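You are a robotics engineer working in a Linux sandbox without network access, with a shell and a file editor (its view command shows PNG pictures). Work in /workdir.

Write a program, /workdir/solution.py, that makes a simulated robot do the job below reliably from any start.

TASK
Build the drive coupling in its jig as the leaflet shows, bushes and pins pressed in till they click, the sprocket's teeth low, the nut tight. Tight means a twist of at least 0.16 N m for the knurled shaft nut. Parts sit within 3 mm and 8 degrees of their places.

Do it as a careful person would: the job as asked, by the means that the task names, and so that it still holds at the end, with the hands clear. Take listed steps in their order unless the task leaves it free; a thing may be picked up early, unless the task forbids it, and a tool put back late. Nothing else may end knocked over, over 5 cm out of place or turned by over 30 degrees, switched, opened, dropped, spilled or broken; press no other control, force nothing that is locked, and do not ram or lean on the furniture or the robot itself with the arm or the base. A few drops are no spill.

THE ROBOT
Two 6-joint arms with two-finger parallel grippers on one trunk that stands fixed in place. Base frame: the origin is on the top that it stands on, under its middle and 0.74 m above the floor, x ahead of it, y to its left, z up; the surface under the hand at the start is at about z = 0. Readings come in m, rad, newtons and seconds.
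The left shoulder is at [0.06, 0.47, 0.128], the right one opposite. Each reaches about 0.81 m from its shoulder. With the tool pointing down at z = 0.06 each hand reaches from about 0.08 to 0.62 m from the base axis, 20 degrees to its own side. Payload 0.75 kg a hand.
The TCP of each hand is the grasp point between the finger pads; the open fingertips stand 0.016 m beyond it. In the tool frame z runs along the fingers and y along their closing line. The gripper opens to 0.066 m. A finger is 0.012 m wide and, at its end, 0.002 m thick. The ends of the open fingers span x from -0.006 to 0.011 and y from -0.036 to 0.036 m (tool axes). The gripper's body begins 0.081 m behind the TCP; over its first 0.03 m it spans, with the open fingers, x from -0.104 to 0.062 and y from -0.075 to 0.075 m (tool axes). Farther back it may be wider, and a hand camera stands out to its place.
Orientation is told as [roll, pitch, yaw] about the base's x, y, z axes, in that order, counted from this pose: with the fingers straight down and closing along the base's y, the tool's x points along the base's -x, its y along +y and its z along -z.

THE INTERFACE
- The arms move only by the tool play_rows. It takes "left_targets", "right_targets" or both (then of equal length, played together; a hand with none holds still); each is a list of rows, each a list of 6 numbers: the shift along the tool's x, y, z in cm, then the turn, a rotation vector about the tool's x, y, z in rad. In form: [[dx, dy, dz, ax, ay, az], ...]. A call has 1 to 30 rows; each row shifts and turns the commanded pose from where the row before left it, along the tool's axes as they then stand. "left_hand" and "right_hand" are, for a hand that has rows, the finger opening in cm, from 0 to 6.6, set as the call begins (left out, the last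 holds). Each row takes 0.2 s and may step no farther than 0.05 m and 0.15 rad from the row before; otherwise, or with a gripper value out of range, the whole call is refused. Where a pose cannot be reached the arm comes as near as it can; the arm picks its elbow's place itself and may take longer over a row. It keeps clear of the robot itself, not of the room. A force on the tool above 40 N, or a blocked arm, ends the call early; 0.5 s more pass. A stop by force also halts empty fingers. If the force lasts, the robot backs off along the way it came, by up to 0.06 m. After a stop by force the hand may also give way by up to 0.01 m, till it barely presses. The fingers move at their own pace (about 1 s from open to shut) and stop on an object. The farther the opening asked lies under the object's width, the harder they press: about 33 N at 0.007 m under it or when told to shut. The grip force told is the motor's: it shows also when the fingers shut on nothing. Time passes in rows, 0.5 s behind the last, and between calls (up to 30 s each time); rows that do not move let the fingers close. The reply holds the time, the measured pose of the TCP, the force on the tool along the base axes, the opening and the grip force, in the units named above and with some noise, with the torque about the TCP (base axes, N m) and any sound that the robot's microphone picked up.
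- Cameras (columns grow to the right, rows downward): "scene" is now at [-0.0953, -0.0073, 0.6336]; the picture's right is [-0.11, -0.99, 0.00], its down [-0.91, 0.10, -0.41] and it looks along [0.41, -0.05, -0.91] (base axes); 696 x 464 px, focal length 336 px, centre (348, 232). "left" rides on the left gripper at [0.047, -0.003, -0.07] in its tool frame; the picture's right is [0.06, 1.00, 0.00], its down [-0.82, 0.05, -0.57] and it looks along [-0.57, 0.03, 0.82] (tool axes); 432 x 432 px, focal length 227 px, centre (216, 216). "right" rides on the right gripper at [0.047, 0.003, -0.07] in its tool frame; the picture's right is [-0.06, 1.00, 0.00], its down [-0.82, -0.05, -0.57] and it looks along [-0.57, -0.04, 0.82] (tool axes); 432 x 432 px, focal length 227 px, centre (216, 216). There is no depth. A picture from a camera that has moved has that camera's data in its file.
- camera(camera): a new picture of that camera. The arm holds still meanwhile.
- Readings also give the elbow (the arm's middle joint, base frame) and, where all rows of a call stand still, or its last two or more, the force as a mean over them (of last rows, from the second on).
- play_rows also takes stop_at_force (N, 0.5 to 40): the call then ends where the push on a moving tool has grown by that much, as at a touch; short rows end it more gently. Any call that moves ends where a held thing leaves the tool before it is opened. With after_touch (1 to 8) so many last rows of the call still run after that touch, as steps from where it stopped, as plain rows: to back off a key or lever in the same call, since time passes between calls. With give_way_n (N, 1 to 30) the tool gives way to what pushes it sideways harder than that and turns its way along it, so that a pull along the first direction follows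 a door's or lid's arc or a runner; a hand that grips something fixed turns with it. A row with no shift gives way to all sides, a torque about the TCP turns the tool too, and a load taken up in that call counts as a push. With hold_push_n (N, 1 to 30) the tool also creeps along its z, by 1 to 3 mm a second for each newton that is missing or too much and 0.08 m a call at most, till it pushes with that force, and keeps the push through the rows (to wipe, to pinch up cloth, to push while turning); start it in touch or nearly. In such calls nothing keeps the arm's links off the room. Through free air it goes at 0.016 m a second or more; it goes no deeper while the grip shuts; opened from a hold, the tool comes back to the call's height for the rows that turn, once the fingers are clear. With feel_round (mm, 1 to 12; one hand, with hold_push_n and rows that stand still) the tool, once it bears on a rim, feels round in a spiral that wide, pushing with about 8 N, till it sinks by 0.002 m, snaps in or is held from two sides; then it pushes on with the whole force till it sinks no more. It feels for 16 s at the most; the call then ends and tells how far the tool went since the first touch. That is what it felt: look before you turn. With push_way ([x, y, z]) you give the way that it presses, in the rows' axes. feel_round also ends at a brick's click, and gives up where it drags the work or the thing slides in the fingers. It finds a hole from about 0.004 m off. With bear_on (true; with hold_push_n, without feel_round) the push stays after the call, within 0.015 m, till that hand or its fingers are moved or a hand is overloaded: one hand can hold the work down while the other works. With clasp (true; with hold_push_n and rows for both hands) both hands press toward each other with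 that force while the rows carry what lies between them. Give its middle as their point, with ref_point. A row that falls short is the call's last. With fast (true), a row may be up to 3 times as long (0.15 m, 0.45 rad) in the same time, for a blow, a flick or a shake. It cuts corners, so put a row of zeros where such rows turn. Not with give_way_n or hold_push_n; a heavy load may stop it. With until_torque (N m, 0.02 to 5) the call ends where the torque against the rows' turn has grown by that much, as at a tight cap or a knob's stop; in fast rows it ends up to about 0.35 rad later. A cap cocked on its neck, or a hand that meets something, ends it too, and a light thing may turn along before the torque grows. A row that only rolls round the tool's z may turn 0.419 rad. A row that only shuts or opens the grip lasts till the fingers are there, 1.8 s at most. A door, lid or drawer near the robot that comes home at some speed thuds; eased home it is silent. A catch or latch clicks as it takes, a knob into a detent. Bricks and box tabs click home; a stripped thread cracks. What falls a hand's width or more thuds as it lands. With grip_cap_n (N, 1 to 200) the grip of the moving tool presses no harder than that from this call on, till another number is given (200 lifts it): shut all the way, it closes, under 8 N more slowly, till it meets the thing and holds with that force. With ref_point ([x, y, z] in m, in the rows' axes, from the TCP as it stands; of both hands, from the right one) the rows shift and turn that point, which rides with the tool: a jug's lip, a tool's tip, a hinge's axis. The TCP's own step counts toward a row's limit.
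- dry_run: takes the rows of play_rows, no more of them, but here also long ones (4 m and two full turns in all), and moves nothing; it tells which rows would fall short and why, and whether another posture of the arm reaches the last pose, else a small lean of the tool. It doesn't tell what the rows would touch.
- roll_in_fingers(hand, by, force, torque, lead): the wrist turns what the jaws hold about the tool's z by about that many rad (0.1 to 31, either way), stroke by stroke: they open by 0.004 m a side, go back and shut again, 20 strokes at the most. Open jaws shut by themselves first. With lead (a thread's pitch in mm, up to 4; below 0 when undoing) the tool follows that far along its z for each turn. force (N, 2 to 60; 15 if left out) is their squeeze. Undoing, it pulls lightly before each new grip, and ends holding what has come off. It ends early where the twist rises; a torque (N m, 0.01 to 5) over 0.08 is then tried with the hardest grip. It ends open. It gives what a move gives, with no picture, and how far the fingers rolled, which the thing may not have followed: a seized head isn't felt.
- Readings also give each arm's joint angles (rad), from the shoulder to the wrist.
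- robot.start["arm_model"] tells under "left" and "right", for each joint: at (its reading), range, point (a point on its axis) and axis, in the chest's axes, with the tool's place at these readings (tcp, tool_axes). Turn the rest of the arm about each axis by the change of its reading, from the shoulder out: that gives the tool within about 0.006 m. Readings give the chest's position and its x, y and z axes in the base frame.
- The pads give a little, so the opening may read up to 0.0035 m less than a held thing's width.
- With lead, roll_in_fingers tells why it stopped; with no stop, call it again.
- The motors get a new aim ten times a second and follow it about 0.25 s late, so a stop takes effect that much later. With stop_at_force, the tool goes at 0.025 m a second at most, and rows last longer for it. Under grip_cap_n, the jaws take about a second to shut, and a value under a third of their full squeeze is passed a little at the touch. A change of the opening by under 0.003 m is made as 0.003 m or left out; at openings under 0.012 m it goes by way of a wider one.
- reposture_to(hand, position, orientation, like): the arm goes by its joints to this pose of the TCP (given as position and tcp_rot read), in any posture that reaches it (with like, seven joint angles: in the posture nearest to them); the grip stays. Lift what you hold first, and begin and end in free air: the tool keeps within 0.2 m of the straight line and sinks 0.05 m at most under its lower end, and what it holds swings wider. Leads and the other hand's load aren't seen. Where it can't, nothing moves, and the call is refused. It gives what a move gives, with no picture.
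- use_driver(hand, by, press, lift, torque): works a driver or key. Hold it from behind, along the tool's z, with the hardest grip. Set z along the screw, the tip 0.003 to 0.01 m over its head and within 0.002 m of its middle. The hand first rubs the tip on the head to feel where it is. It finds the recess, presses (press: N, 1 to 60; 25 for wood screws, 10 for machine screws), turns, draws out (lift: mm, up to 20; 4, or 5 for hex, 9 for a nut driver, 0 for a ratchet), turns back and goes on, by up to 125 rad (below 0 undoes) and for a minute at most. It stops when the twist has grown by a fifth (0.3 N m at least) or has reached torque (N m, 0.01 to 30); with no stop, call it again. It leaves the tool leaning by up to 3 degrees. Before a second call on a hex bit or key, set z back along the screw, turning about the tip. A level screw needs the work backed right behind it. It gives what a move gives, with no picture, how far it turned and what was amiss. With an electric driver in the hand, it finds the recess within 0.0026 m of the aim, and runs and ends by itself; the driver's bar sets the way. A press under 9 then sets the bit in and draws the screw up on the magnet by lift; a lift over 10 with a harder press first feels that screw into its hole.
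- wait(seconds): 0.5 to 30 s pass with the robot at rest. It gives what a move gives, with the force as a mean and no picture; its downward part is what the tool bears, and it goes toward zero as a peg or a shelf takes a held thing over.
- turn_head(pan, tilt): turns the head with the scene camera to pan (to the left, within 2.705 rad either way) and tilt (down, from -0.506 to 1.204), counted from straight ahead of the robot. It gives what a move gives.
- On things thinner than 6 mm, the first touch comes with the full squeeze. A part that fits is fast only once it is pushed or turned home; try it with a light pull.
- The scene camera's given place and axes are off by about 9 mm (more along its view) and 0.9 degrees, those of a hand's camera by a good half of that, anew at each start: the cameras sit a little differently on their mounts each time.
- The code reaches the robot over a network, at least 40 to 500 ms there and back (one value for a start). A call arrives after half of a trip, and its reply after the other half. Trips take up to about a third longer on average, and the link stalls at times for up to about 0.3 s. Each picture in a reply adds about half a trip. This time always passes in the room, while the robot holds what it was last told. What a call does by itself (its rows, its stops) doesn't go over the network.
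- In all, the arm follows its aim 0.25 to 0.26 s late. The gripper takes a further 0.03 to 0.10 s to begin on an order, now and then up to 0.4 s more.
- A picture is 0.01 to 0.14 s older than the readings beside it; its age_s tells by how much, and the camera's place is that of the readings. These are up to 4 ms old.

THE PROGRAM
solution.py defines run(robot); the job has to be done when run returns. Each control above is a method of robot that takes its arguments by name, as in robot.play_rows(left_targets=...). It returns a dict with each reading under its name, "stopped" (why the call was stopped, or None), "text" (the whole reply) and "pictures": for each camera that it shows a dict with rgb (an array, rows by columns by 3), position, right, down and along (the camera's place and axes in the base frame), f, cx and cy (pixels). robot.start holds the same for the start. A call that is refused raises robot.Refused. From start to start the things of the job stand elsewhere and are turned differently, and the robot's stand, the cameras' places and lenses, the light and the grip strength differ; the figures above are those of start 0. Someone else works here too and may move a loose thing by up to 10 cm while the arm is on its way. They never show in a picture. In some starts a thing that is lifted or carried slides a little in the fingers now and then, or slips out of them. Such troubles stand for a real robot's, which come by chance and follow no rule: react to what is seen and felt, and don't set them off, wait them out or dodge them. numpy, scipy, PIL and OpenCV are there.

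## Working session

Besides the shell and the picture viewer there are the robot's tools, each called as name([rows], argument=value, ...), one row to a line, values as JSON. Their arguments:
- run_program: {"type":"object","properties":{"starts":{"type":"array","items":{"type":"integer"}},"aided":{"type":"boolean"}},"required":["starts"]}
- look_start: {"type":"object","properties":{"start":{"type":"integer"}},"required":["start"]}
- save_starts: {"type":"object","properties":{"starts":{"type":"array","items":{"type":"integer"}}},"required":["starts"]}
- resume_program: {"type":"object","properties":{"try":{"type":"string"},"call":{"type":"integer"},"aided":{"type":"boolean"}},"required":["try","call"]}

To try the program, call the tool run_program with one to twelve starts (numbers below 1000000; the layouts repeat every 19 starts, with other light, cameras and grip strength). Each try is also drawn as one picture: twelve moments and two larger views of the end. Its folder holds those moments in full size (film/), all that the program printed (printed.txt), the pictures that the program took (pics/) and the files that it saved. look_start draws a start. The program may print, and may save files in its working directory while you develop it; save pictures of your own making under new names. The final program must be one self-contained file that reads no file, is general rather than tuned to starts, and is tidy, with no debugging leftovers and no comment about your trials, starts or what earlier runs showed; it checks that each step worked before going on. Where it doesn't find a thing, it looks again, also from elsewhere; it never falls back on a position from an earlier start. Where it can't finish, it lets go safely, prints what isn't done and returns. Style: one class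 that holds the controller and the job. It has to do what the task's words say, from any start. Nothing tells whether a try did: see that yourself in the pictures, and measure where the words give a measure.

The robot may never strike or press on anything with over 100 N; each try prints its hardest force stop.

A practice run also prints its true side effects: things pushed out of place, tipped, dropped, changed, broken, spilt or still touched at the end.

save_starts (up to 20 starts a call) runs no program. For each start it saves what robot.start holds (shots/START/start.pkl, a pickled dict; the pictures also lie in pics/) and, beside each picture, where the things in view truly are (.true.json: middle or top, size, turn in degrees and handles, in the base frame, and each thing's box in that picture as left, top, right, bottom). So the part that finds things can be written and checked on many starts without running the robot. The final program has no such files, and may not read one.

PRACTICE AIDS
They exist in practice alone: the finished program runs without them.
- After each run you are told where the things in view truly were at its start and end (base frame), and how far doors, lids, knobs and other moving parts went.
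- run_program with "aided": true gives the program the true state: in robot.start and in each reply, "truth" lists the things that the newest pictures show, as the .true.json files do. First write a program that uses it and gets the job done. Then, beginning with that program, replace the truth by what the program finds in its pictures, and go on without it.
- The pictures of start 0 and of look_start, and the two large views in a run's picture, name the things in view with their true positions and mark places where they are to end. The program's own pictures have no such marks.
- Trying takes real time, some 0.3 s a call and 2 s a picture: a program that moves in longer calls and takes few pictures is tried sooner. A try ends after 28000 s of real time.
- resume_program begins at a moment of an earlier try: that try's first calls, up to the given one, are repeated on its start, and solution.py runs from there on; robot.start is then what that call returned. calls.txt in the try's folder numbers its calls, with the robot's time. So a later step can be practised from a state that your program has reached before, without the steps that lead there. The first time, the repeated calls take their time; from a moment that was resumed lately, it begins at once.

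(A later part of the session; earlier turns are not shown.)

```bash
cd /workdir; cat src/g_job.py
```

```text
# ---------------------------------------------------------------- the job

# Where the fingertips end above a part's foot and the width that they hold there (in mm), the
# part's mass, and the tool's leans from the part's axis at the jig (in degrees, with their costs).
Grip = namedtuple("Grip", "tips width mass leans")
UPRIGHT = {0: 0, 15: 5, -15: 5}
GRIPS = {
    "ring": Grip(1, 44, 0.06, UPRIGHT),
    "bush": Grip(16.5, 24, 0.01, UPRIGHT),
    "upper hub": Grip(30, 16, 0.4, UPRIGHT),
    "pin": Grip(34.5, 17, 0.04, {54: 0, 62: 1, 48: 1}),
    "bearing": Grip(1, 35, 0.05, UPRIGHT),
    "collar": Grip(1.5, 25, 0.03, UPRIGHT),
    "sprocket": Grip(6.5, 30, 0.08, UPRIGHT),
    "nut": Grip(1.5, 28, 0.06, {0: 0}),
}

# Further leans for merely moving a part on the bench; a lying one can also be taken a little from the side.
BENCH_LEANS = {"upright": {0: 0, 15: 1, 28: 2, 40: 5}, "lying": {84: 0, 69: 1, 99: 1, 54: 2, 114: 2}}
SIDE_LEANS = {"upright": {0: 0}, "lying": {0: 0, 8: 1.5, -8: 1.5, 15: 3, -15: 3}}

# The leaflet's steps: the part, its places on the lower hub, and the heights over the hub's face
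# of its foot when it is home, when it begins to fit, and when it clears all (in mm).
Step = namedtuple("Step", "kind places seat mouth clear")
MIDDLE = [(0, 0)]
STEPS = (
    Step("ring", MIDDLE, 0, 15, 15),
    Step("bush", HOLES, -17.2, 0, 0),
    Step("upper hub", MIDDLE, 9, 15, 15),
    Step("pin", HOLES, -13.3, 21, 21),
    Step("bearing", MIDDLE, 35, 74, 87),
    Step("collar", MIDDLE, 46, 74, 87),
    Step("sprocket", MIDDLE, 60, 74, 87),
    Step("nut", MIDDLE, 76, 87, 87),
)
PUSH_FITS = ("bush", "pin")

# How far apart the fingertips stand to press on a part, and how high over its foot (in mm).
PRESSES = {"ring": (35, 9), "bush": (14, 24.5), "upper hub": (24, 26), "pin": (4, 47), "bearing": (24, 11),
           "collar": (20, 14), "sprocket": (22, 16), "nut": (18, 16)}

# The joints trail their aims by a droop for each N m of weight and by the play of their friction.
DROOP = np.array([0, 3, 3, 10, 10, 0]) * 1e-3
PLAY = np.array([4, 9, 8, 1.5, 2, 5]) * 1e-3
NEAR_ENOUGH = np.array([4, 7, 6, 15, 15, 7]) * 1e-3
ROLL = np.array([0, 0, 0, 0, 0, 1.0])
ROCK = 0.013 * ROLL
FINE = [1, 3, 4]

# An arm's errors: six joint offsets, the fingers' place on the wrist, and the sag of three joints.
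USUAL_ERRORS = np.r_[np.zeros(6), 1.1 * MM, 0.5 * MM, 0, 0.2 * DEG, 0, 0, 0, 0, -0.4 * DEG]
ERROR_SPREAD = np.r_[np.array([1, 1, 1, 3, 3, 3]) * DEG, [0.7 * MM] * 3, np.array([0.5, 0.5, 0.5, 0.05, 0.1, 0.5]) * DEG]

# The nut: the twist that counts as tight (N m), its pitch, the turn that runs it down, and one stroke of the wrist.
TWIST, PITCH, THREAD, STROKE = 0.16, 1.5 * MM, 38, 5.6

OPEN = 0.066
WIDE = 0.05
HOVER = 0.045
DETOUR = 4
HEAD_POSES = ((0.0, 1.1), (0.15, 1.0), (-0.15, 1.2))
LOOKOUTS = ((0.12, 0.32), (0.08, 0.16), (0.2, 0.04), (0.28, 0.16), (0.44, 0.05), (0.44, 0.22), (0.28, 0.32),
            (0.44, 0.4), (0.28, 0.48), (0.42, 0.56), (-0.04, 0.28))
Plan = namedtuple("Plan", "cost hand grasp tool")


def true_pose(hand, joints, torques, errors):
    sag = np.r_[0, errors[12:], errors[14], 0] * torques
    return forward(hand, joints + errors[:6] + sag) @ from_twist(errors[6:12])


def grasp_pose(kind, tilt):
    """The tool's pose on a part: the pads pinch its axis a little behind their tips."""
    depth = 6 * MM
    rise = 0 if kind == "pin" else 4 * MM * abs(np.sin(tilt * DEG))
    tip = ROLL_TIP if kind == "nut" else PAD_TIP
    return shift(z=GRIPS[kind].tips * MM + depth + rise) @ turn_y(tilt * DEG) @ DOWN @ pose(depth * UP - tip)


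def bench_grasps(part):
    """All the ways to hold a part for moving it, with their costs."""
    return [(turn_z(side * DEG) @ grasp_pose(part.kind, tilt) @ shift(z=-0.2 * abs(side) * MM), cost + side_cost)
            for size, cost in BENCH_LEANS[part.stance].items() for tilt in {size, -size}
            for side, side_cost in SIDE_LEANS[part.stance].items()]


def spins(place, count=24):
    return [place @ turn_z(angle) for angle in np.arange(count) * 2 * np.pi / count]


class Setback(Exception):
    """A step did not work and has to be tried again."""


class CouplingBuilder:
    def __init__(self, robot):
        self.robot = robot
        self.reply = robot.start
        self.arms = {hand: SimpleNamespace(
            aim=self.joints(hand), sense=np.zeros(6), stuck=np.zeros(6), errors=USUAL_ERRORS, held=None,
            mount=inverse(read_pose(robot.start, hand)) @ told_pose(robot.start["pictures"][hand])) for hand in HANDS}
        self.hub = None
        self.ready = False
        self.tight = False
        self.head_poses = cycle(HEAD_POSES)
        self.fitted = []
        self.parts = []
        self.misses = []
        self.unsure = []
        self.dead_ends = []
        self.sightings = []
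        self.sounds = []
        self.scene_error = np.eye(4)
        self.clutter = np.ones(GRID_SHAPE, np.float32)

    # ------------------------------------------------------------ where the arms are

    def joints(self, hand):
        return backward(hand, read_pose(self.reply, hand))

    def torques(self, hand, joints):
        held = self.arms[hand].held
        return weight_torques(hand, joints, GRIPS[held.kind].mass if held else 0.0)

    def tool(self, hand, joints=None):
        """Where the fingers truly are at these readings of the joints."""
        joints = self.joints(hand) if joints is None else joints
        return true_pose(hand, joints, self.torques(hand, joints), self.arms[hand].errors)

    def joints_for(self, hand, tool):
        errors = self.arms[hand].errors
        joints = backward(hand, tool @ inverse(from_twist(errors[6:12]))) - errors[:6]
        return joints - np.r_[0, errors[12:], errors[14], 0] * self.torques(hand, joints)

    def width(self, hand):
        return self.reply[hand + "_gripper_width"]

    # ------------------------------------------------------------ moving

    def play(self, hand, aims, **options):
        """Send the joints' aims as rows."""
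        arm, rows = self.arms[hand], []
        for aim in aims:
            count = 1
            while True:
                tools = [forward(hand, joints) for joints in np.linspace(arm.aim, aim, count + 1)]
                steps = np.array([to_twist(inverse(a) @ b) for a, b in zip(tools, tools[1:])])
                if (np.linalg.norm(steps.reshape(-1, 2, 3), axis=2) < (0.048, 0.148)).all():
                    break
                count += 1
            rows += (steps * [100, 100, 100, 1, 1, 1]).tolist()
            arm.aim = aim
        for first in range(0, len(rows), 30):
            self.reply = self.robot.play_rows(**{hand + "_targets": rows[first:first + 30]}, **options)
            self.listen()
            reason = self.reply["stopped"]
            if reason:
                self.take_aim(hand)
                raise Setback(f"the {hand} arm was stopped: {reason}")
        if "out of reach" in self.reply["text"]:
            self.take_aim(hand)

    def rock(self, hand, aims):
        """Play small steps while rocking the hand, as the arm overlooks them otherwise."""
        self.play(hand, [aim + ROCK * (-1) ** i for i, aim in enumerate(aims)] + [aims[-1]])

    def follow(self, hand, path):
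        """Lead the joints along a path, ahead of it by their droop and play."""
        arm, begin = self.arms[hand], self.joints(hand)
        slack = np.clip(begin - arm.aim - DROOP * self.torques(hand, begin), -2.2 * PLAY, 2.2 * PLAY)
        aims, last = [], begin
        for joints in path:
            moving = abs(joints - last) > 2e-4
            sense = np.where(moving, np.sign(joints - last), arm.sense)
            slack = np.where(sense != arm.sense, -sense * PLAY, slack - sense * moving * arm.stuck * 0.25 * PLAY)
            arm.sense, arm.stuck, last = sense, np.zeros(6), np.where(moving, joints, last)
            aims.append(joints - DROOP * self.torques(hand, joints) - slack)
        self.play(hand, aims)
        arm.stuck = (abs(self.joints(hand) - begin) < 0.25 * abs(last - begin)).astype(float)

    def slide(self, hand, target, pace=0.012):
        """Move the tool along a straight line, easing out at its end."""
        begin = self.tool(hand)
        twist = to_twist(inverse(begin) @ target)
        count = int(2 + max(np.linalg.norm(twist[:3]) / pace, np.linalg.norm(twist[3:]) / 0.08))
        shares = np.sin(np.linspace(0, np.pi / 2, count + 1)[1:])
        self.follow(hand, [self.joints_for(hand, begin @ from_twist(twist * s)) for s in shares])

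    def fine_turns(self, hand, point, way):
        """The turns of shoulder, forearm and wrist that move a point of the tool by a small way."""
        joints, turns = self.joints(hand), np.zeros(6)
        here = carry(self.tool(hand, joints), point)
        slopes = np.array([carry(self.tool(hand, joints + 1e-3 * unit), point) - here
                           for unit in np.eye(6)[FINE]]).T / 1e-3
        turns[FINE] = slopes.T @ np.linalg.solve(slopes @ slopes.T + 1e-4 * np.eye(3), way)
        return turns

    def home_in(self, hand, target, point=PAD_TIP, gap=0.0, run_up=8 * MM, pace=1.6 * MM):
        """Bring a point of the tool down to a gap over its place, or to a light touch just short of that.

        The joints that stick most are set first and then left slack. The shoulder alone lowers
        the hand, and the wrist keeps it on its line.
        """
        arm, goal = self.arms[hand], carry(target, point) + gap * UP
        self.dead_ends.append((hand, target))
        start = self.joints_for(hand, target) + self.fine_turns(hand, point, (gap + run_up) * UP)
        for _ in range(4):
            now = self.joints(hand)
            off = abs(start - now) > NEAR_ENOUGH
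            if not off.any():
                break
            self.follow(hand, [now + share * off * (start - now) for share in (0.4, 0.75, 0.93, 1)])
        now = self.joints(hand)
        aim = np.r_[(now - DROOP * self.torques(hand, now) + 0.7 * PLAY * [0, 1, 0, 0, 0, 0])[:3], arm.aim[3:]]
        arm.sense = np.array([0, 1.0, 0, 0, 0, 0])
        miss, lag = goal - carry(self.tool(hand), point), 0.0
        for count in range(16):
            gain, drop, before = max(1 / (count + 1.2), 0.3), np.clip(-miss[2], 0, pace), miss[2]
            aim = aim + self.fine_turns(hand, point, np.r_[gain * miss[:2], -drop])
            self.rock(hand, [aim, aim])
            miss = goal - carry(self.tool(hand), point)
            aside, lag = np.hypot(*miss[:2]), max(lag + drop - 2 * (miss[2] - before), 0)
            touches = lag > 4.5 * MM and miss[2] > -5 * MM and aside < 3 * MM
            if touches:
                self.rock(hand, [aim + self.fine_turns(hand, point, lag * UP)] * 2)
            if touches or (count and miss[2] > -0.7 * MM and aside < (1.3 + 0.1 * count) * MM):
                self.dead_ends.pop()
                return
            if lag > 11 * MM:
                break
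        raise Setback("the hand is held up")

    def push(self, hand, target, force):
        """Press down on a pose with the shoulder and the elbow, so that the wrist does not shove sideways."""
        arm = self.arms[hand]
        joints = self.joints_for(hand, shift(z=(self.tool(hand) - target)[2, 3]) @ target)
        load = -force * leverage(hand, joints)[:, 2] * [0, 1, 1, 0, 0, 0]
        aim = joints + DROOP * (1.35 * load - self.torques(hand, joints)) + 0.6 * PLAY * np.sign(load)
        self.play(hand, np.linspace(arm.aim, aim, 6)[[1, 2, 3, 4, 5, 5]])
        arm.sense = np.zeros(6)

    def grip(self, hand, opening):
        self.play(hand, [self.arms[hand].aim], **{hand + "_hand": opening * 100})

    def take_aim(self, hand):
        """Tell the arm to stay where it is without pressing, so that its aim is known."""
        arm, joints = self.arms[hand], self.joints(hand)
        arm.aim, arm.sense = joints - DROOP * self.torques(hand, joints), np.zeros(6)
        tool = forward(hand, arm.aim)
        turn = Rotation.from_matrix((tool @ DOWN)[:3, :3]).as_euler("xyz")
        try:
            self.reply = self.robot.reposture_to(hand=hand, position=tool[:3, 3].tolist(), orientation=turn.tolist())
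            self.listen()
        except self.robot.Refused:
            arm.aim = joints

    def listen(self):
        self.sounds += [sound for sound in [self.reply.get("heard")] if sound]

    # ------------------------------------------------------------ finding a way

    def assembly(self):
        """The shape of what is built so far, on the lower hub's face."""
        shapes = [SHAPES["lower hub"]] + [raised(SHAPES[step.kind], step.seat, at) for step, at in self.fitted]
        return Shape(sum((s.solids for s in shapes), ()), sum((s.circles for s in shapes), ()))

    def obstacles(self, but=None):
        things = [(SHAPES[part.kind], part.pose) for part in self.parts if part is not but]
        if self.hub is not None:
            things += [(JIG, self.hub), (self.assembly(), self.hub)]
        return np.vstack([ROBOT_COLUMNS] + [columns(*thing) for thing in things])

    def gaps(self, tool, points, obstacles):
        placed = carry(tool, points[:, :3])
        gaps = np.minimum(column_gaps(placed, obstacles), clutter_gaps(placed, self.clutter))
        return np.minimum(gaps, placed[:, 2] + 2 * MM) - points[:, 3]

    def awkwardness(self, hand, tool, opening, obstacles, rise=HOVER, sink=0.0):
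        """How awkward it is to come down to a pose from above; infinite where the arm cannot."""
        lifts = [shift(z=z) @ tool for z in (sink, rise / 3, rise)]
        joints = self.joints_for(hand, tool)
        spare = leeway(joints)
        spare = min(spare, leeway(self.joints_for(hand, lifts[-1]))) if spare > 0 else spare
        if spare <= 0:
            return np.inf
        gaps = np.concatenate([self.gaps(lift, gripper_points(opening), obstacles) for lift in lifts])
        if gaps.min() < -4 * MM:
            return np.inf
        crowding = np.sum(np.maximum(1 - gaps / (14 * MM), 0) ** 3) / 4 + 5 * max(-gaps.min(), 0) / MM
        stretch = 3 * max(1 - spare / 0.3, 0) ** 2 + 1.5 * max(1.1 - joints[2], 0)
        failures = sum(name == hand and (abs(tool - other)[:3] < (0.2, 0.2, 0.2, 0.02)).all()
                       for name, other in self.dead_ends)
        return crowding + stretch + 4 * failures + 0.1 * abs(joints[5]) + 0.1 * abs(joints[3])

    def best_tool(self, hand, tools, *limits):
        return min(((self.awkwardness(hand, tool, *limits), tool) for tool in tools), key=lambda pair: pair[0])

    def tucked(self, hand, waist=0.0, roll=0.0):
        joints = backward(hand, pose(SHOULDERS[hand] + (0.22, 0, 0.125)) @ DOWN)
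        return np.r_[waist, joints[1:5], roll]

    def travel(self, hand, target):
        """Go by the joints to a pose, on the shortest of some ways that is free."""
        arm, obstacles = self.arms[hand], self.obstacles()
        points = gripper_points(self.width(hand))
        if arm.held:
            points = np.vstack([points, shape_points(SHAPES[arm.held.kind], arm.held.pose)])
        ends = [self.joints(hand), self.joints_for(hand, target)]

        def gap(joints):
            return self.gaps(self.tool(hand, joints), points, obstacles).min()

        def detours(joints):
            tucked = self.tucked(hand, joints[0], joints[5])
            lifted = [self.joints_for(hand, shift(z=z) @ self.tool(hand, joints)) for z in (0.03, 0.07, 0.12, 0.18)]
            return [joints] + [q for q in lifted if leeway(q) > 0] + [joints + s * (tucked - joints) for s in (0.3, 0.6, 1)]

        def spaced(corners, pace):
            tips = np.array([forward(hand, q)[:3, 3] for q in corners])
            lengths = np.maximum(np.linalg.norm(np.diff(tips, axis=0), axis=1) / 0.04,
                                 abs(np.diff(corners, axis=0)).max(1) / 0.13) + 1e-6
            marks = np.r_[0, np.cumsum(lengths)]
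            return np.array([np.interp(pace(marks[-1]), marks, column) for column in np.transpose(corners)]).T

        def eased(length):
            speeds = np.r_[0.3, 0.65, np.ones(max(int(np.ceil(length - 2)), 0)), 0.6, 0.3, 0.12, 0.04]
            return np.cumsum(speeds) * length / speeds.sum()

        def shortfall(corners):
            way = spaced(corners, lambda length: np.arange(0.3, length, 0.4))
            tips = np.array([forward(hand, q)[:3, 3] for q in [*ends, *way]])
            needed = np.min([gap(q) + 0.4 * np.linalg.norm(tips[2:] - tip, axis=1) for q, tip in zip(ends, tips)], 0)
            return max((min(need - 2 * MM, 0.025) - gap(q) for q, need in zip(way, needed)), default=0)

        ways = [[ends[0], a, b, ends[1]] for a in detours(ends[0]) for b in detours(ends[1])]
        ways.sort(key=lambda corners: len(spaced(corners, lambda length: np.arange(0, length, 0.1))))
        way = next((way for way in ways if shortfall(way) <= 0), None) or min(ways, key=shortfall)
        self.follow(hand, spaced(way, eased))

    def parked(self, hand):
        return abs(self.joints(hand) - self.tucked(hand)).max() < 0.1

    def make_room(self, hand):
        self.park(HANDS[1 - HANDS.index(hand)])

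    def park(self, hand):
        if not self.parked(hand):
            self.travel(hand, self.tool(hand, self.tucked(hand)))

    # ------------------------------------------------------------ looking

    def look(self, hand):
        picture, tool = self.robot.camera(camera=hand)["pictures"][hand], self.tool(hand)
        view = make_view(picture, tool @ self.arms[hand].mount)
        view.hidden = finger_silhouette(view, tool, self.width(hand))
        return view

    def survey(self):
        """Park the hands and map the bench with the scene camera."""
        for hand in HANDS:
            self.park(hand)
        picture = self.robot.camera(camera="scene")["pictures"]["scene"]
        view = make_view(picture, self.scene_error @ told_pose(picture))
        if self.hub is None:
            fit = find_hub(view, classify_pixels(view))
            if fit is None or fit.quality < 0.6:
                raise Setback("the lower hub is not in sight")
            self.hub = pose((*fit.pose[:2, 3], HUB_FACE)) @ turn_z(wrap(heading(fit.pose[:3, 0]), np.pi / 2))
        view.hidden = silhouette(view, JIG, self.hub, 1) | silhouette(view, self.assembly(), self.hub, 2)
        pixels = classify_pixels(view)
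        self.note_parts(find_parts(view, pixels))
        known = view.hidden.copy()
        for part in self.parts:
            known |= silhouette(view, SHAPES[part.kind], part.pose, 3)
        self.clutter = clutter_field(view, pixels, known)

    def note_parts(self, seen):
        """List the parts that the scene camera shows.

        What a hand has seen from close by outranks them, and of the other earlier parts as many
        are kept in mind as are missing.
        """
        seen = [part for part in seen if column_gaps(part.pose[None, :3, 3], ROBOT_COLUMNS[:1])[0] > 0.005]
        kept = [part for part in self.parts if part.seen_close and any(apart(part, other) < 0.025 for other in seen)]
        unseen = [part for part in self.parts if all(apart(part, other) >= 0.025 for other in seen)]
        seen = [part for part in seen if all(apart(part, other) >= 0.025 for other in kept)]
        for part in seen:
            part.doubt = sum(other.kind == part.kind and apart(other, part) < 0.02 for other in self.misses)
        self.parts = sorted(kept + seen, key=lambda part: part.doubt - part.overlap - part.seen_close)
        for part in unseen:
            needed = sum(len(self.free_places(step)) for step in STEPS if step.kind == part.kind)
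            if len(self.candidates(part.kind)) < needed:
                self.parts.append(part)

    def note_close(self, part):
        part.seen_close, part.doubt = True, 0
        self.parts = [part] + [other for other in self.parts if apart(part, other) >= 0.02]

    def candidates(self, kind):
        return [part for part in self.parts if part.kind == kind and part.doubt < 2]

    def bench_view(self, hand):
        """A hand's picture without the jig, and the loose parts in it."""
        view = self.look(hand)
        view.hidden |= silhouette(view, self.assembly(), self.hub, 1)
        return view, find_parts(view, classify_pixels(view))

    def search(self, kind):
        """Look over the bench with the hands' cameras till a part of this kind shows."""
        for hand, side in zip(HANDS, (1, -1)):
            self.grip(hand, OPEN)
            for x, y in LOOKOUTS:
                spot = shift(x, side * y)
                tools = [place @ turn_y(tilt * DEG) @ DOWN @ shift(0.02, 0, -0.13)
                         for place in spins(spot, 12) for tilt in (0, -20)]
                cost, tool = self.best_tool(hand, tools, OPEN + 0.02, self.obstacles(), 0.01)
                if cost > 5:
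                    continue
                self.travel(hand, tool)
                for part in self.bench_view(hand)[1]:
                    if part.kind == kind and part.whole and part.overlap > 0.7 and flat_gap(part.pose, spot) < 0.17:
                        self.note_close(part)
                if self.candidates(kind):
                    return
            self.park(hand)
        raise Setback(f"no {kind} is in sight")

    def find_mount(self, hand):
        """Place a hand's camera by where it sees the fingers, against another background if need be."""
        shape = finger_shape(self.width(hand))
        for waist in (0, 0.3, 0.6, 0.9):
            self.travel(hand, self.tool(hand, self.tucked(hand, waist)))
            view, tool = self.look(hand), self.tool(hand)
            view.hidden[:] = False
            starts = [slide_outline(view, shape, pose(back * MM * view.pose[:3, 2]) @ tool, 36)[1]
                      for back in range(-24, 25, 3)]
            fit = max((fit_outline(view, shape, start, (6, 6, 6, 0.6, 0.6, 0.6), tool, spans=(6, 4, 3, 2, 2))
                       for start in starts), key=lambda fit: fit.quality)
            if fit.quality > 0.85 - 0.2 * waist:
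                self.arms[hand].mount = inverse(fit.pose) @ view.pose
                return
        raise Setback(f"the {hand} camera does not show the fingers clearly")

    def calibrate(self, hand):
        """Learn an arm's errors from varied views of the lower hub."""
        obstacles, shape, taken = self.obstacles(), SHAPES["lower hub"], []
        for _ in range(9):
            distance = 0.095 if taken else 0.15
            tools = [place @ turn_y(tilt * DEG) @ DOWN @ shift(0.2 * distance, 0, -distance)
                     for place in spins(self.hub, 12) for tilt in (-15, 0, 25, 50)]
            options = [(self.joints_for(hand, tool), tool) for tool in tools
                       if self.awkwardness(hand, tool, OPEN + 0.03, obstacles, 0.01) < 2]
            if not options or len(taken) == 5:
                break
            joints, tool = max(options, key=lambda option: min(
                (np.linalg.norm((option[0] - q) * (2, 2, 2, 1, 1, 0.6)) for q in taken), default=-option[1][2, 2]))
            self.travel(hand, tool)
            view = self.look(hand)
            tries = [slide_outline(view, shape, self.hub @ turn_z(yaw * DEG), 45) for yaw in (-6, 0, 6)]
            fit = fit_outline(view, shape, max(tries, key=lambda t: t[0])[1], (30, 30, 30, 6, 6, 8),
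                              spans=(10, 8, 6, 5, 4, 3, 2, 2, 1.5))
            taken.append(joints)
            if fit.quality > 0.6:
                self.add_sighting(hand, fit)
        if sum(sighting[0] == hand for sighting in self.sightings) < 3:
            raise Setback(f"the {hand} camera does not show the lower hub clearly")

    def add_sighting(self, hand, fit):
        """Solve anew for both arms' errors and the hub's place."""
        joints = self.joints(hand)
        noise = fit.covariance + np.diag([0.3 * MM] * 3 + [0.12 * DEG] * 3) ** 2
        self.sightings.append((hand, joints, self.torques(hand, joints), inverse(self.tool(hand)) @ fit.pose,
                               np.linalg.inv(np.linalg.cholesky(noise))))

        def unpack(values):
            errors = {name: USUAL_ERRORS + ERROR_SPREAD * part for name, part in zip(HANDS, values[:30].reshape(2, -1))}
            return errors, self.hub @ shift(*values[30:32] * 0.03) @ turn_z(values[32] * 0.1)

        def misses(values):
            errors, hub = unpack(values)
            return np.concatenate([values] + [
                weight @ to_twist(inverse(hub) @ true_pose(name, q, torques, errors[name]) @ seen)
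                for name, q, torques, seen, weight in self.sightings])

        errors, hub = unpack(least_squares(misses, np.zeros(33), method="lm", max_nfev=300).x)
        self.scene_error = pose(hub[:3, 3] - self.hub[:3, 3]) @ self.scene_error
        self.hub = hub
        for name in HANDS:
            self.arms[name].errors = errors[name]

    def prepare(self):
        """Find the jig, and calibrate the cameras and the arms."""
        for hand in HANDS:
            self.take_aim(hand)
            self.travel(hand, self.tool(hand, self.tucked(hand, self.joints(hand)[0])))
            self.park(hand)
        pan, tilt = next(self.head_poses)
        self.reply = self.robot.turn_head(pan=pan, tilt=tilt)
        self.survey()
        for hand in HANDS:
            self.find_mount(hand)
            self.calibrate(hand)
            self.park(hand)
        self.ready = True
```

```bash
cd /workdir; cat src/h_pick.py; cat src/f_room.py
```

```text
    # ------------------------------------------------------------ taking and setting down

    def bench_plan(self, hand, part, place, grasp):
        """The best way to hold a part with this grasp where it rests at a place."""
        opening = min((GRIPS[part.kind].width + 14) * MM, OPEN)
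        tools = [spun @ grasp for spun in spins(place, 2 if part.stance == "lying" else 24)]
        cost, tool = self.best_tool(hand, tools, opening, self.obstacles(but=part))
        return Plan(cost, hand, grasp, tool)

    def seat(self, step, at):
        return self.hub @ shift(at[0] * MM, at[1] * MM, step.seat * MM)

    def seat_plan(self, hand, step, grasp):
        """The best way to bring a part that is held so to one of its free places, and that place."""
        opening, obstacles = (GRIPS[step.kind].width + 7) * MM, self.obstacles()
        plans = []
        for at in self.free_places(step):
            tools = [seat @ grasp for seat in spins(self.seat(step, at), 4 if step.kind == "upper hub" else 24)]
            cost, tool = self.best_tool(hand, tools, opening, obstacles, (step.clear - step.seat + 12) * MM, 3 * MM)
            plans.append((Plan(cost, hand, grasp, tool), at))
        return min(plans, key=lambda pair: pair[0].cost)

    def free_places(self, step):
        return [at for at in step.places if (step, at) not in self.fitted]

    def free_spots(self, part):
        """Poses for a part to rest in, with room around them, where both arms may reach."""
        spots = np.array([(x, y, 0.02) for x in np.arange(0.08, 0.46, 0.04) for y in np.arange(-0.3, 0.31, 0.04)])
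        room = np.minimum(column_gaps(spots, self.obstacles(but=part)), clutter_gaps(spots, self.clutter))
        room -= max(radius(SHAPES[part.kind]), 0.025)
        best = np.argsort(0.3 * abs(spots[:, 1]) - np.minimum(room, 0.06))
        return [place @ STANCES[part.kind][part.stance] for spot in spots[best][room[best] > 0.02][:25]
                for place in spins(shift(*spot[:2]), 12 if part.stance == "lying" else 1)]

    def choose(self, step):
        """A part for this step, how to take it, and how to set it down first if it cannot go straight on."""
        onward = {(hand, tilt): cost + self.seat_plan(hand, step, grasp_pose(step.kind, tilt))[0].cost
                  for hand in HANDS for tilt, cost in GRIPS[step.kind].leans.items()}
        onward = {key: cost for key, cost in onward.items() if np.isfinite(cost)}
        parts = self.candidates(step.kind)

        def straight_on(part, place):
            plans = [(self.bench_plan(hand, part, place, grasp_pose(step.kind, tilt)), cost + 5 * part.doubt)
                     for (hand, tilt), cost in onward.items()]
            return min(((plan.cost + cost, plan) for plan, cost in plans), key=lambda pair: pair[0],
                       default=(np.inf, None))

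        options = [(*straight_on(part, part.pose), None, part) for part in parts[:len(self.free_places(step))]]
        for part in parts:
            if min(option[0] for option in options) < DETOUR + 2:
                break
            takes = [(self.bench_plan(hand, part, part.pose, grasp), cost)
                     for hand in HANDS for grasp, cost in bench_grasps(part)]
            takes = sorted((take for take in takes if np.isfinite(take[0].cost)), key=lambda t: t[0].cost + t[1])[:3]
            for place in self.free_spots(part) if takes else ():
                then = straight_on(part, place)[0]
                for take, cost in takes if np.isfinite(then) else ():
                    put = self.bench_plan(take.hand, part, place, take.grasp)
                    options.append((DETOUR + take.cost + cost + put.cost + then, take, put, part))
        cost, take, put, part = min(options, key=lambda option: option[0], default=(np.inf, None, None, None))
        if not np.isfinite(cost):
            for part in parts:
                self.forget(part)
            raise Setback(f"no {step.kind} is in reach")
        return part, take, put

    def forget(self, part):
        """Take a part off the list, and doubt it if the scene camera shows it there again."""
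        self.parts = [other for other in self.parts if other is not part]
        self.misses.append(part)

    def measure(self, hand, part):
        """Find a part again in the hand's picture; None if it is not there."""
        (view, seen), shape = self.bench_view(hand), SHAPES[part.kind]
        starts = [(part.pose, 30)] + [(other.pose, 6) for other in seen if apart(other, part) < 0.035
                                      and (other.kind, other.stance) == (part.kind, part.stance)]
        if part.stance == "lying":
            heed_tint(view)
            place = best_fit(fit_resting(view, shape, start, reach, range(-16, 17, 4), (3, 3, 0.3, 0.1, 0.1, 3))
                             for start, reach in starts).pose
            level = pose(place[:3, 3]) @ turn_z(heading(place[:3, 2]))
            fit = best_fit(fit_outline(view, shape, pose(along * MM * level[:3, 0]) @ place,
                                       (10, 0.5, 0.2, 0.1, 0.1, 1), place, level, spans=(3, 2, 2, 1.5))
                           for along in np.arange(-9, 10, 1.5))
        else:
            yaws = range(-42, 46, 6) if part.kind == "upper hub" else (0,)
            fit = best_fit(fit_resting(view, shape, start, reach, yaws) for start, reach in starts)
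        if fit.quality < (0.4 if part.stance == "lying" else 0.5):
            return None
        upright = fit.pose[:3, 2] if part.stance == "lying" else part.pose[:3, 2]
        part.pose = pose(fit.pose[:3, 3], swing(fit.pose[:3, 2], upright)[:3, :3] @ fit.pose[:3, :3])
        part.seen_close = True
        return fit

    def pick(self, part, plan):
        hand, arm, grip = plan.hand, self.arms[plan.hand], GRIPS[part.kind]
        self.grip(hand, min((grip.width + 30) * MM, OPEN))
        self.travel(hand, shift(z=HOVER + 0.01) @ plan.tool)
        tool, opening = plan.tool, min((grip.width + 14) * MM, OPEN)
        for rise in (max(height(SHAPES[part.kind]) * part.pose[2, 2] - grip.tips * MM, 0.015) + 0.007, None):
            before = part.pose
            if not self.measure(hand, part):
                self.forget(part)
                raise Setback(f"the {part.kind} is not where it was")
            turn = wrap(heading(part.pose[:3, 2]) - heading(before[:3, 2])) if part.stance == "lying" else 0.0
            if abs(turn) > 0.4:
                raise Setback(f"the {part.kind} lies another way")
            tool = pose(part.pose[:3, 3]) @ turn_z(turn) @ pose(-before[:3, 3]) @ tool
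            if rise:
                self.slide(hand, shift(z=rise) @ tool)
        self.grip(hand, opening)
        self.home_in(hand, tool, run_up=10 * MM, pace=3 * MM)
        short = (self.tool(hand) - tool)[2, 3]
        self.grip(hand, 0.0)
        part.seen_close = False
        if not self.holds(hand, part.kind):
            self.dead_ends.append((hand, tool))
            raise Setback(f"the fingers missed the {part.kind}")
        resting = part.pose if part.kind == "upper hub" else tool @ inverse(plan.grasp)
        gripped = inverse(self.tool(hand)) @ shift(z=short * (short > MM)) @ resting
        gripped[1, 3] = 0
        self.parts = [other for other in self.parts if other is not part]
        arm.held = SimpleNamespace(kind=part.kind, stance=part.stance, pose=gripped, jolted=False)
        self.slide(hand, shift(z=HOVER) @ tool)
        self.check_held(hand, self.look(hand))

    def holds(self, hand, kind):
        """Whether the fingers stand as far apart as that part is wide; a bush gives."""
        return -(14 if kind == "bush" else 5) < self.width(hand) / MM - GRIPS[kind].width < 2

    def check_held(self, hand, view):
        """Measure how the part sits in the fingers, where it may have slid or swung."""
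        held, tool = self.arms[hand].held, self.tool(hand)
        if not self.holds(hand, held.kind):
            raise Setback(f"the {held.kind} has slipped")
        shape, pinch = SHAPES[held.kind], tool @ pose(PAD_TIP - 6 * MM * UP)
        if held.kind == "bush":
            shape = shape._replace(squash=(self.width(hand) + MM) / (2 * radius(shape)))
        fits = []
        for angle in np.array([0, 10, -10, 20, -20, 30, -30, 42, -42]) * DEG:
            expected = pinch @ turn_y(angle) @ inverse(pinch) @ tool @ held.pose
            tries = [fit_outline(view, shape, start, (1.5, 0.5, 1, 0.7, 3, 3), expected, pinch)
                     for start in (expected, slide_outline(view, shape, expected, 12)[1])]
            weight = 1 if not angle else 0.9 if held.jolted else 0.5
            fits += [fit._replace(evidence=fit.evidence * weight) for fit in tries]
        fit = best_fit(fits)
        if fit.quality > 0.5:
            held.pose = inverse(tool) @ fit.pose
        return fit

    def sight_hub(self, hand, view):
        """Where the hand's camera has the assembly, in that arm's own reckoning; it can turn in the jig."""
        held, shape = self.arms[hand].held, self.assembly()
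        hidden = view.hidden.copy()
        if held:
            view.hidden |= silhouette(view, SHAPES[held.kind], self.tool(hand) @ held.pose, 3)
        slid, fits = slide_outline(view, shape, self.hub, 12)[1], []
        for yaw in range(-36, 37, 4):
            turn = turn_z(yaw * DEG)
            for start in (slid,) if yaw else (slid, self.hub):
                fit = fit_outline(view, shape, start @ turn, (3, 3, 0.8, 0.3, 0.3, 2), self.hub @ turn)
                fits.append(fit._replace(evidence=fit.evidence - (6 + 0.2 * abs(yaw) if yaw else 0)))
        view.hidden = hidden
        fit = self.last_fit = best_fit(fits)
        if fit.quality < 0.5:
            return self.hub
        self.hub = self.hub @ turn_z(heading((inverse(self.hub) @ fit.pose)[:3, 0]))
        return fit.pose
# ---------------------------------------------------------------- free room

# Obstacles are upright columns: x, y, radius, bottom, top.
ROBOT_COLUMNS = np.array(
    [(0, 0, 0.055, 0, 0.02), (0, 0, 0.04, 0, 0.12)]
    + [(-0.4 * z, 0, 0.04, z - 0.05, z + 0.05) for z in np.arange(0.1, 0.6, 0.07)]
    + [(x, y, size, 0, top) for y in (-0.47, 0.47)
       for x, size, top in ((0.06, 0.112, 0.085), (0.06, 0.075, 0.16), (-0.09, 0.075, 0.09))])
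GRID_CORNER, GRID_STEP, GRID_SHAPE = np.array([-0.3, -0.75, 0.005]), 0.01, (115, 151, 33)
LEAFLET_LEAN = 0.48

# Between the fingertips: the middle of the pads, and the spot that the hand rolls about.
PAD_TIP = np.array([2.6, 0, 16]) * MM
ROLL_TIP = np.array([-1.0, 0, 16]) * MM


def columns(shape, place):
    rows = []
    for s in shape.solids:
        ends = carry(place, [(s.x, s.y, z) for z in (s.bottom, (s.bottom + s.top) / 2, s.top)])
        if abs(place[2, 2]) > 0.95:
            rows.append((*ends[1, :2], s.radius, ends[:, 2].min(), ends[:, 2].max()))
        else:
            rows += [(x, y, s.radius, z - s.radius, z + s.radius) for x, y, z in ends]
    return np.array(rows)


@lru_cache
def gripper_points(opening):
    """Points on the gripper in the tool frame; the fourth value is the room that each needs."""
    points = []
    for back in (0, 8, 16, 26, 36, 50, 66, 82):
        points += [(x, side * (opening / MM / 2 + y), 16 - back, back / 16)
                   for x in (-3 - 0.3 * back, 2, 8 + 0.24 * back) for y in (0, min(2 + 0.42 * back, 24))
                   for side in (1, -1)]
    points += [(x, y, z, 8) for x in (-25, 0, 25) for y in range(-75, 76, 25) for z in (-83, -125)]
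    points += [(x, y, z, 8) for x in (45, 68) for y in (-12, 12) for z in (-68, -100)]
    points += [(x, y, z, 8) for x in (-113, -82, -50) for y in (-35, 0, 35) for z in (-96, -152)]
    points += [(0, 0, z, 45) for z in (-160, -200)]
    return np.array(points) * MM


def shape_points(shape, place):
    angles = np.arange(12) * np.pi / 6
    points = [(s.radius * np.cos(a), s.radius * np.sin(a), z)
              for s in shape.solids for z in (s.bottom, s.top) for a in angles]
    return np.c_[carry(place, points), np.zeros(len(points))]


def column_gaps(points, obstacles):
    """Each point's distance from the nearest column."""
    x, y, size, bottom, top = obstacles.T
    beside = np.hypot(points[:, :1] - x, points[:, 1:2] - y) - size
    beyond = np.maximum(points[:, 2:] - top, bottom - points[:, 2:])
    return np.where((beside > 0) & (beyond > 0), np.hypot(beside, beyond), np.maximum(beside, beyond)).min(1)


def clutter_field(view, pixels, known):
    """Distances to whatever else stands on the bench, taken as tall as the picture allows.

    Small things and the wooden block are low, and the pale leaflet leans away on its stand.
    """
    square = np.ones((3, 3), np.uint8)
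    cells = GRID_CORNER + GRID_STEP * np.moveaxis(np.indices(GRID_SHAPE, np.float32), 0, -1)
    u, v = np.moveaxis(np.round(project(view, cells)).astype(np.int32), -1, 0)
    u, v = np.clip(u, 0, known.shape[1] - 1), np.clip(v, 0, known.shape[0] - 1)

    def patches(mask, least, most, grow):
        chosen = np.zeros(mask.shape, np.uint8)
        for _, window, filled, area in blobs(view, cv2.morphologyEx(mask.astype(np.uint8), cv2.MORPH_OPEN, square)):
            if least < area < most:
                cv2.fillConvexPoly(chosen[window], cv2.convexHull(np.argwhere(filled)[:, ::-1]), 1)
        return cv2.dilate(chosen, square, iterations=grow) > 0

    wooden = pixels.thing & (pixels.warmth > 0.13) & (0.28 * pixels.warmth < pixels.ruddy) & (pixels.ruddy < 0.2)
    unknown = ~pixels.bare & ~known & ~patches(wooden, 0.006, 0.02, 4)
    unknown = cv2.morphologyEx(unknown.astype(np.uint8), cv2.MORPH_OPEN, square) > 0
    pale = patches(pixels.thing & (pixels.light > 1.15) & (abs(pixels.warmth) < 0.15), 0.02, np.inf, 3)
    taken = np.cumprod(unknown[v, u], axis=2, dtype=bool)
    taken[patches(unknown, 0, 0.002, 1)[v, u][..., 0], 2:] = False
    leaflet = (pale & unknown)[v, u][..., 0]
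    for level in range(1, GRID_SHAPE[2]):
        taken[..., level] &= np.roll(leaflet, round(LEAFLET_LEAN * level), axis=0) | ~leaflet
    taken[patches(wooden, 0.006, 0.02, 1)[v, u][..., :3].all(2), :3] = True
    for x, y, size, *_ in ROBOT_COLUMNS:
        taken[np.hypot(cells[:, :, 0, 0] - x, cells[:, :, 0, 1] - y) < size + 0.035] = False
    return (distance_transform_edt(~taken) - 0.5).astype(np.float32) * GRID_STEP


def clutter_gaps(points, field):
    cells = (points - GRID_CORNER) / GRID_STEP
    above = np.maximum(cells[:, 2] - GRID_SHAPE[2] + 1, 0) * GRID_STEP
    return map_coordinates(field, cells.T, order=1, mode="nearest") + above
```

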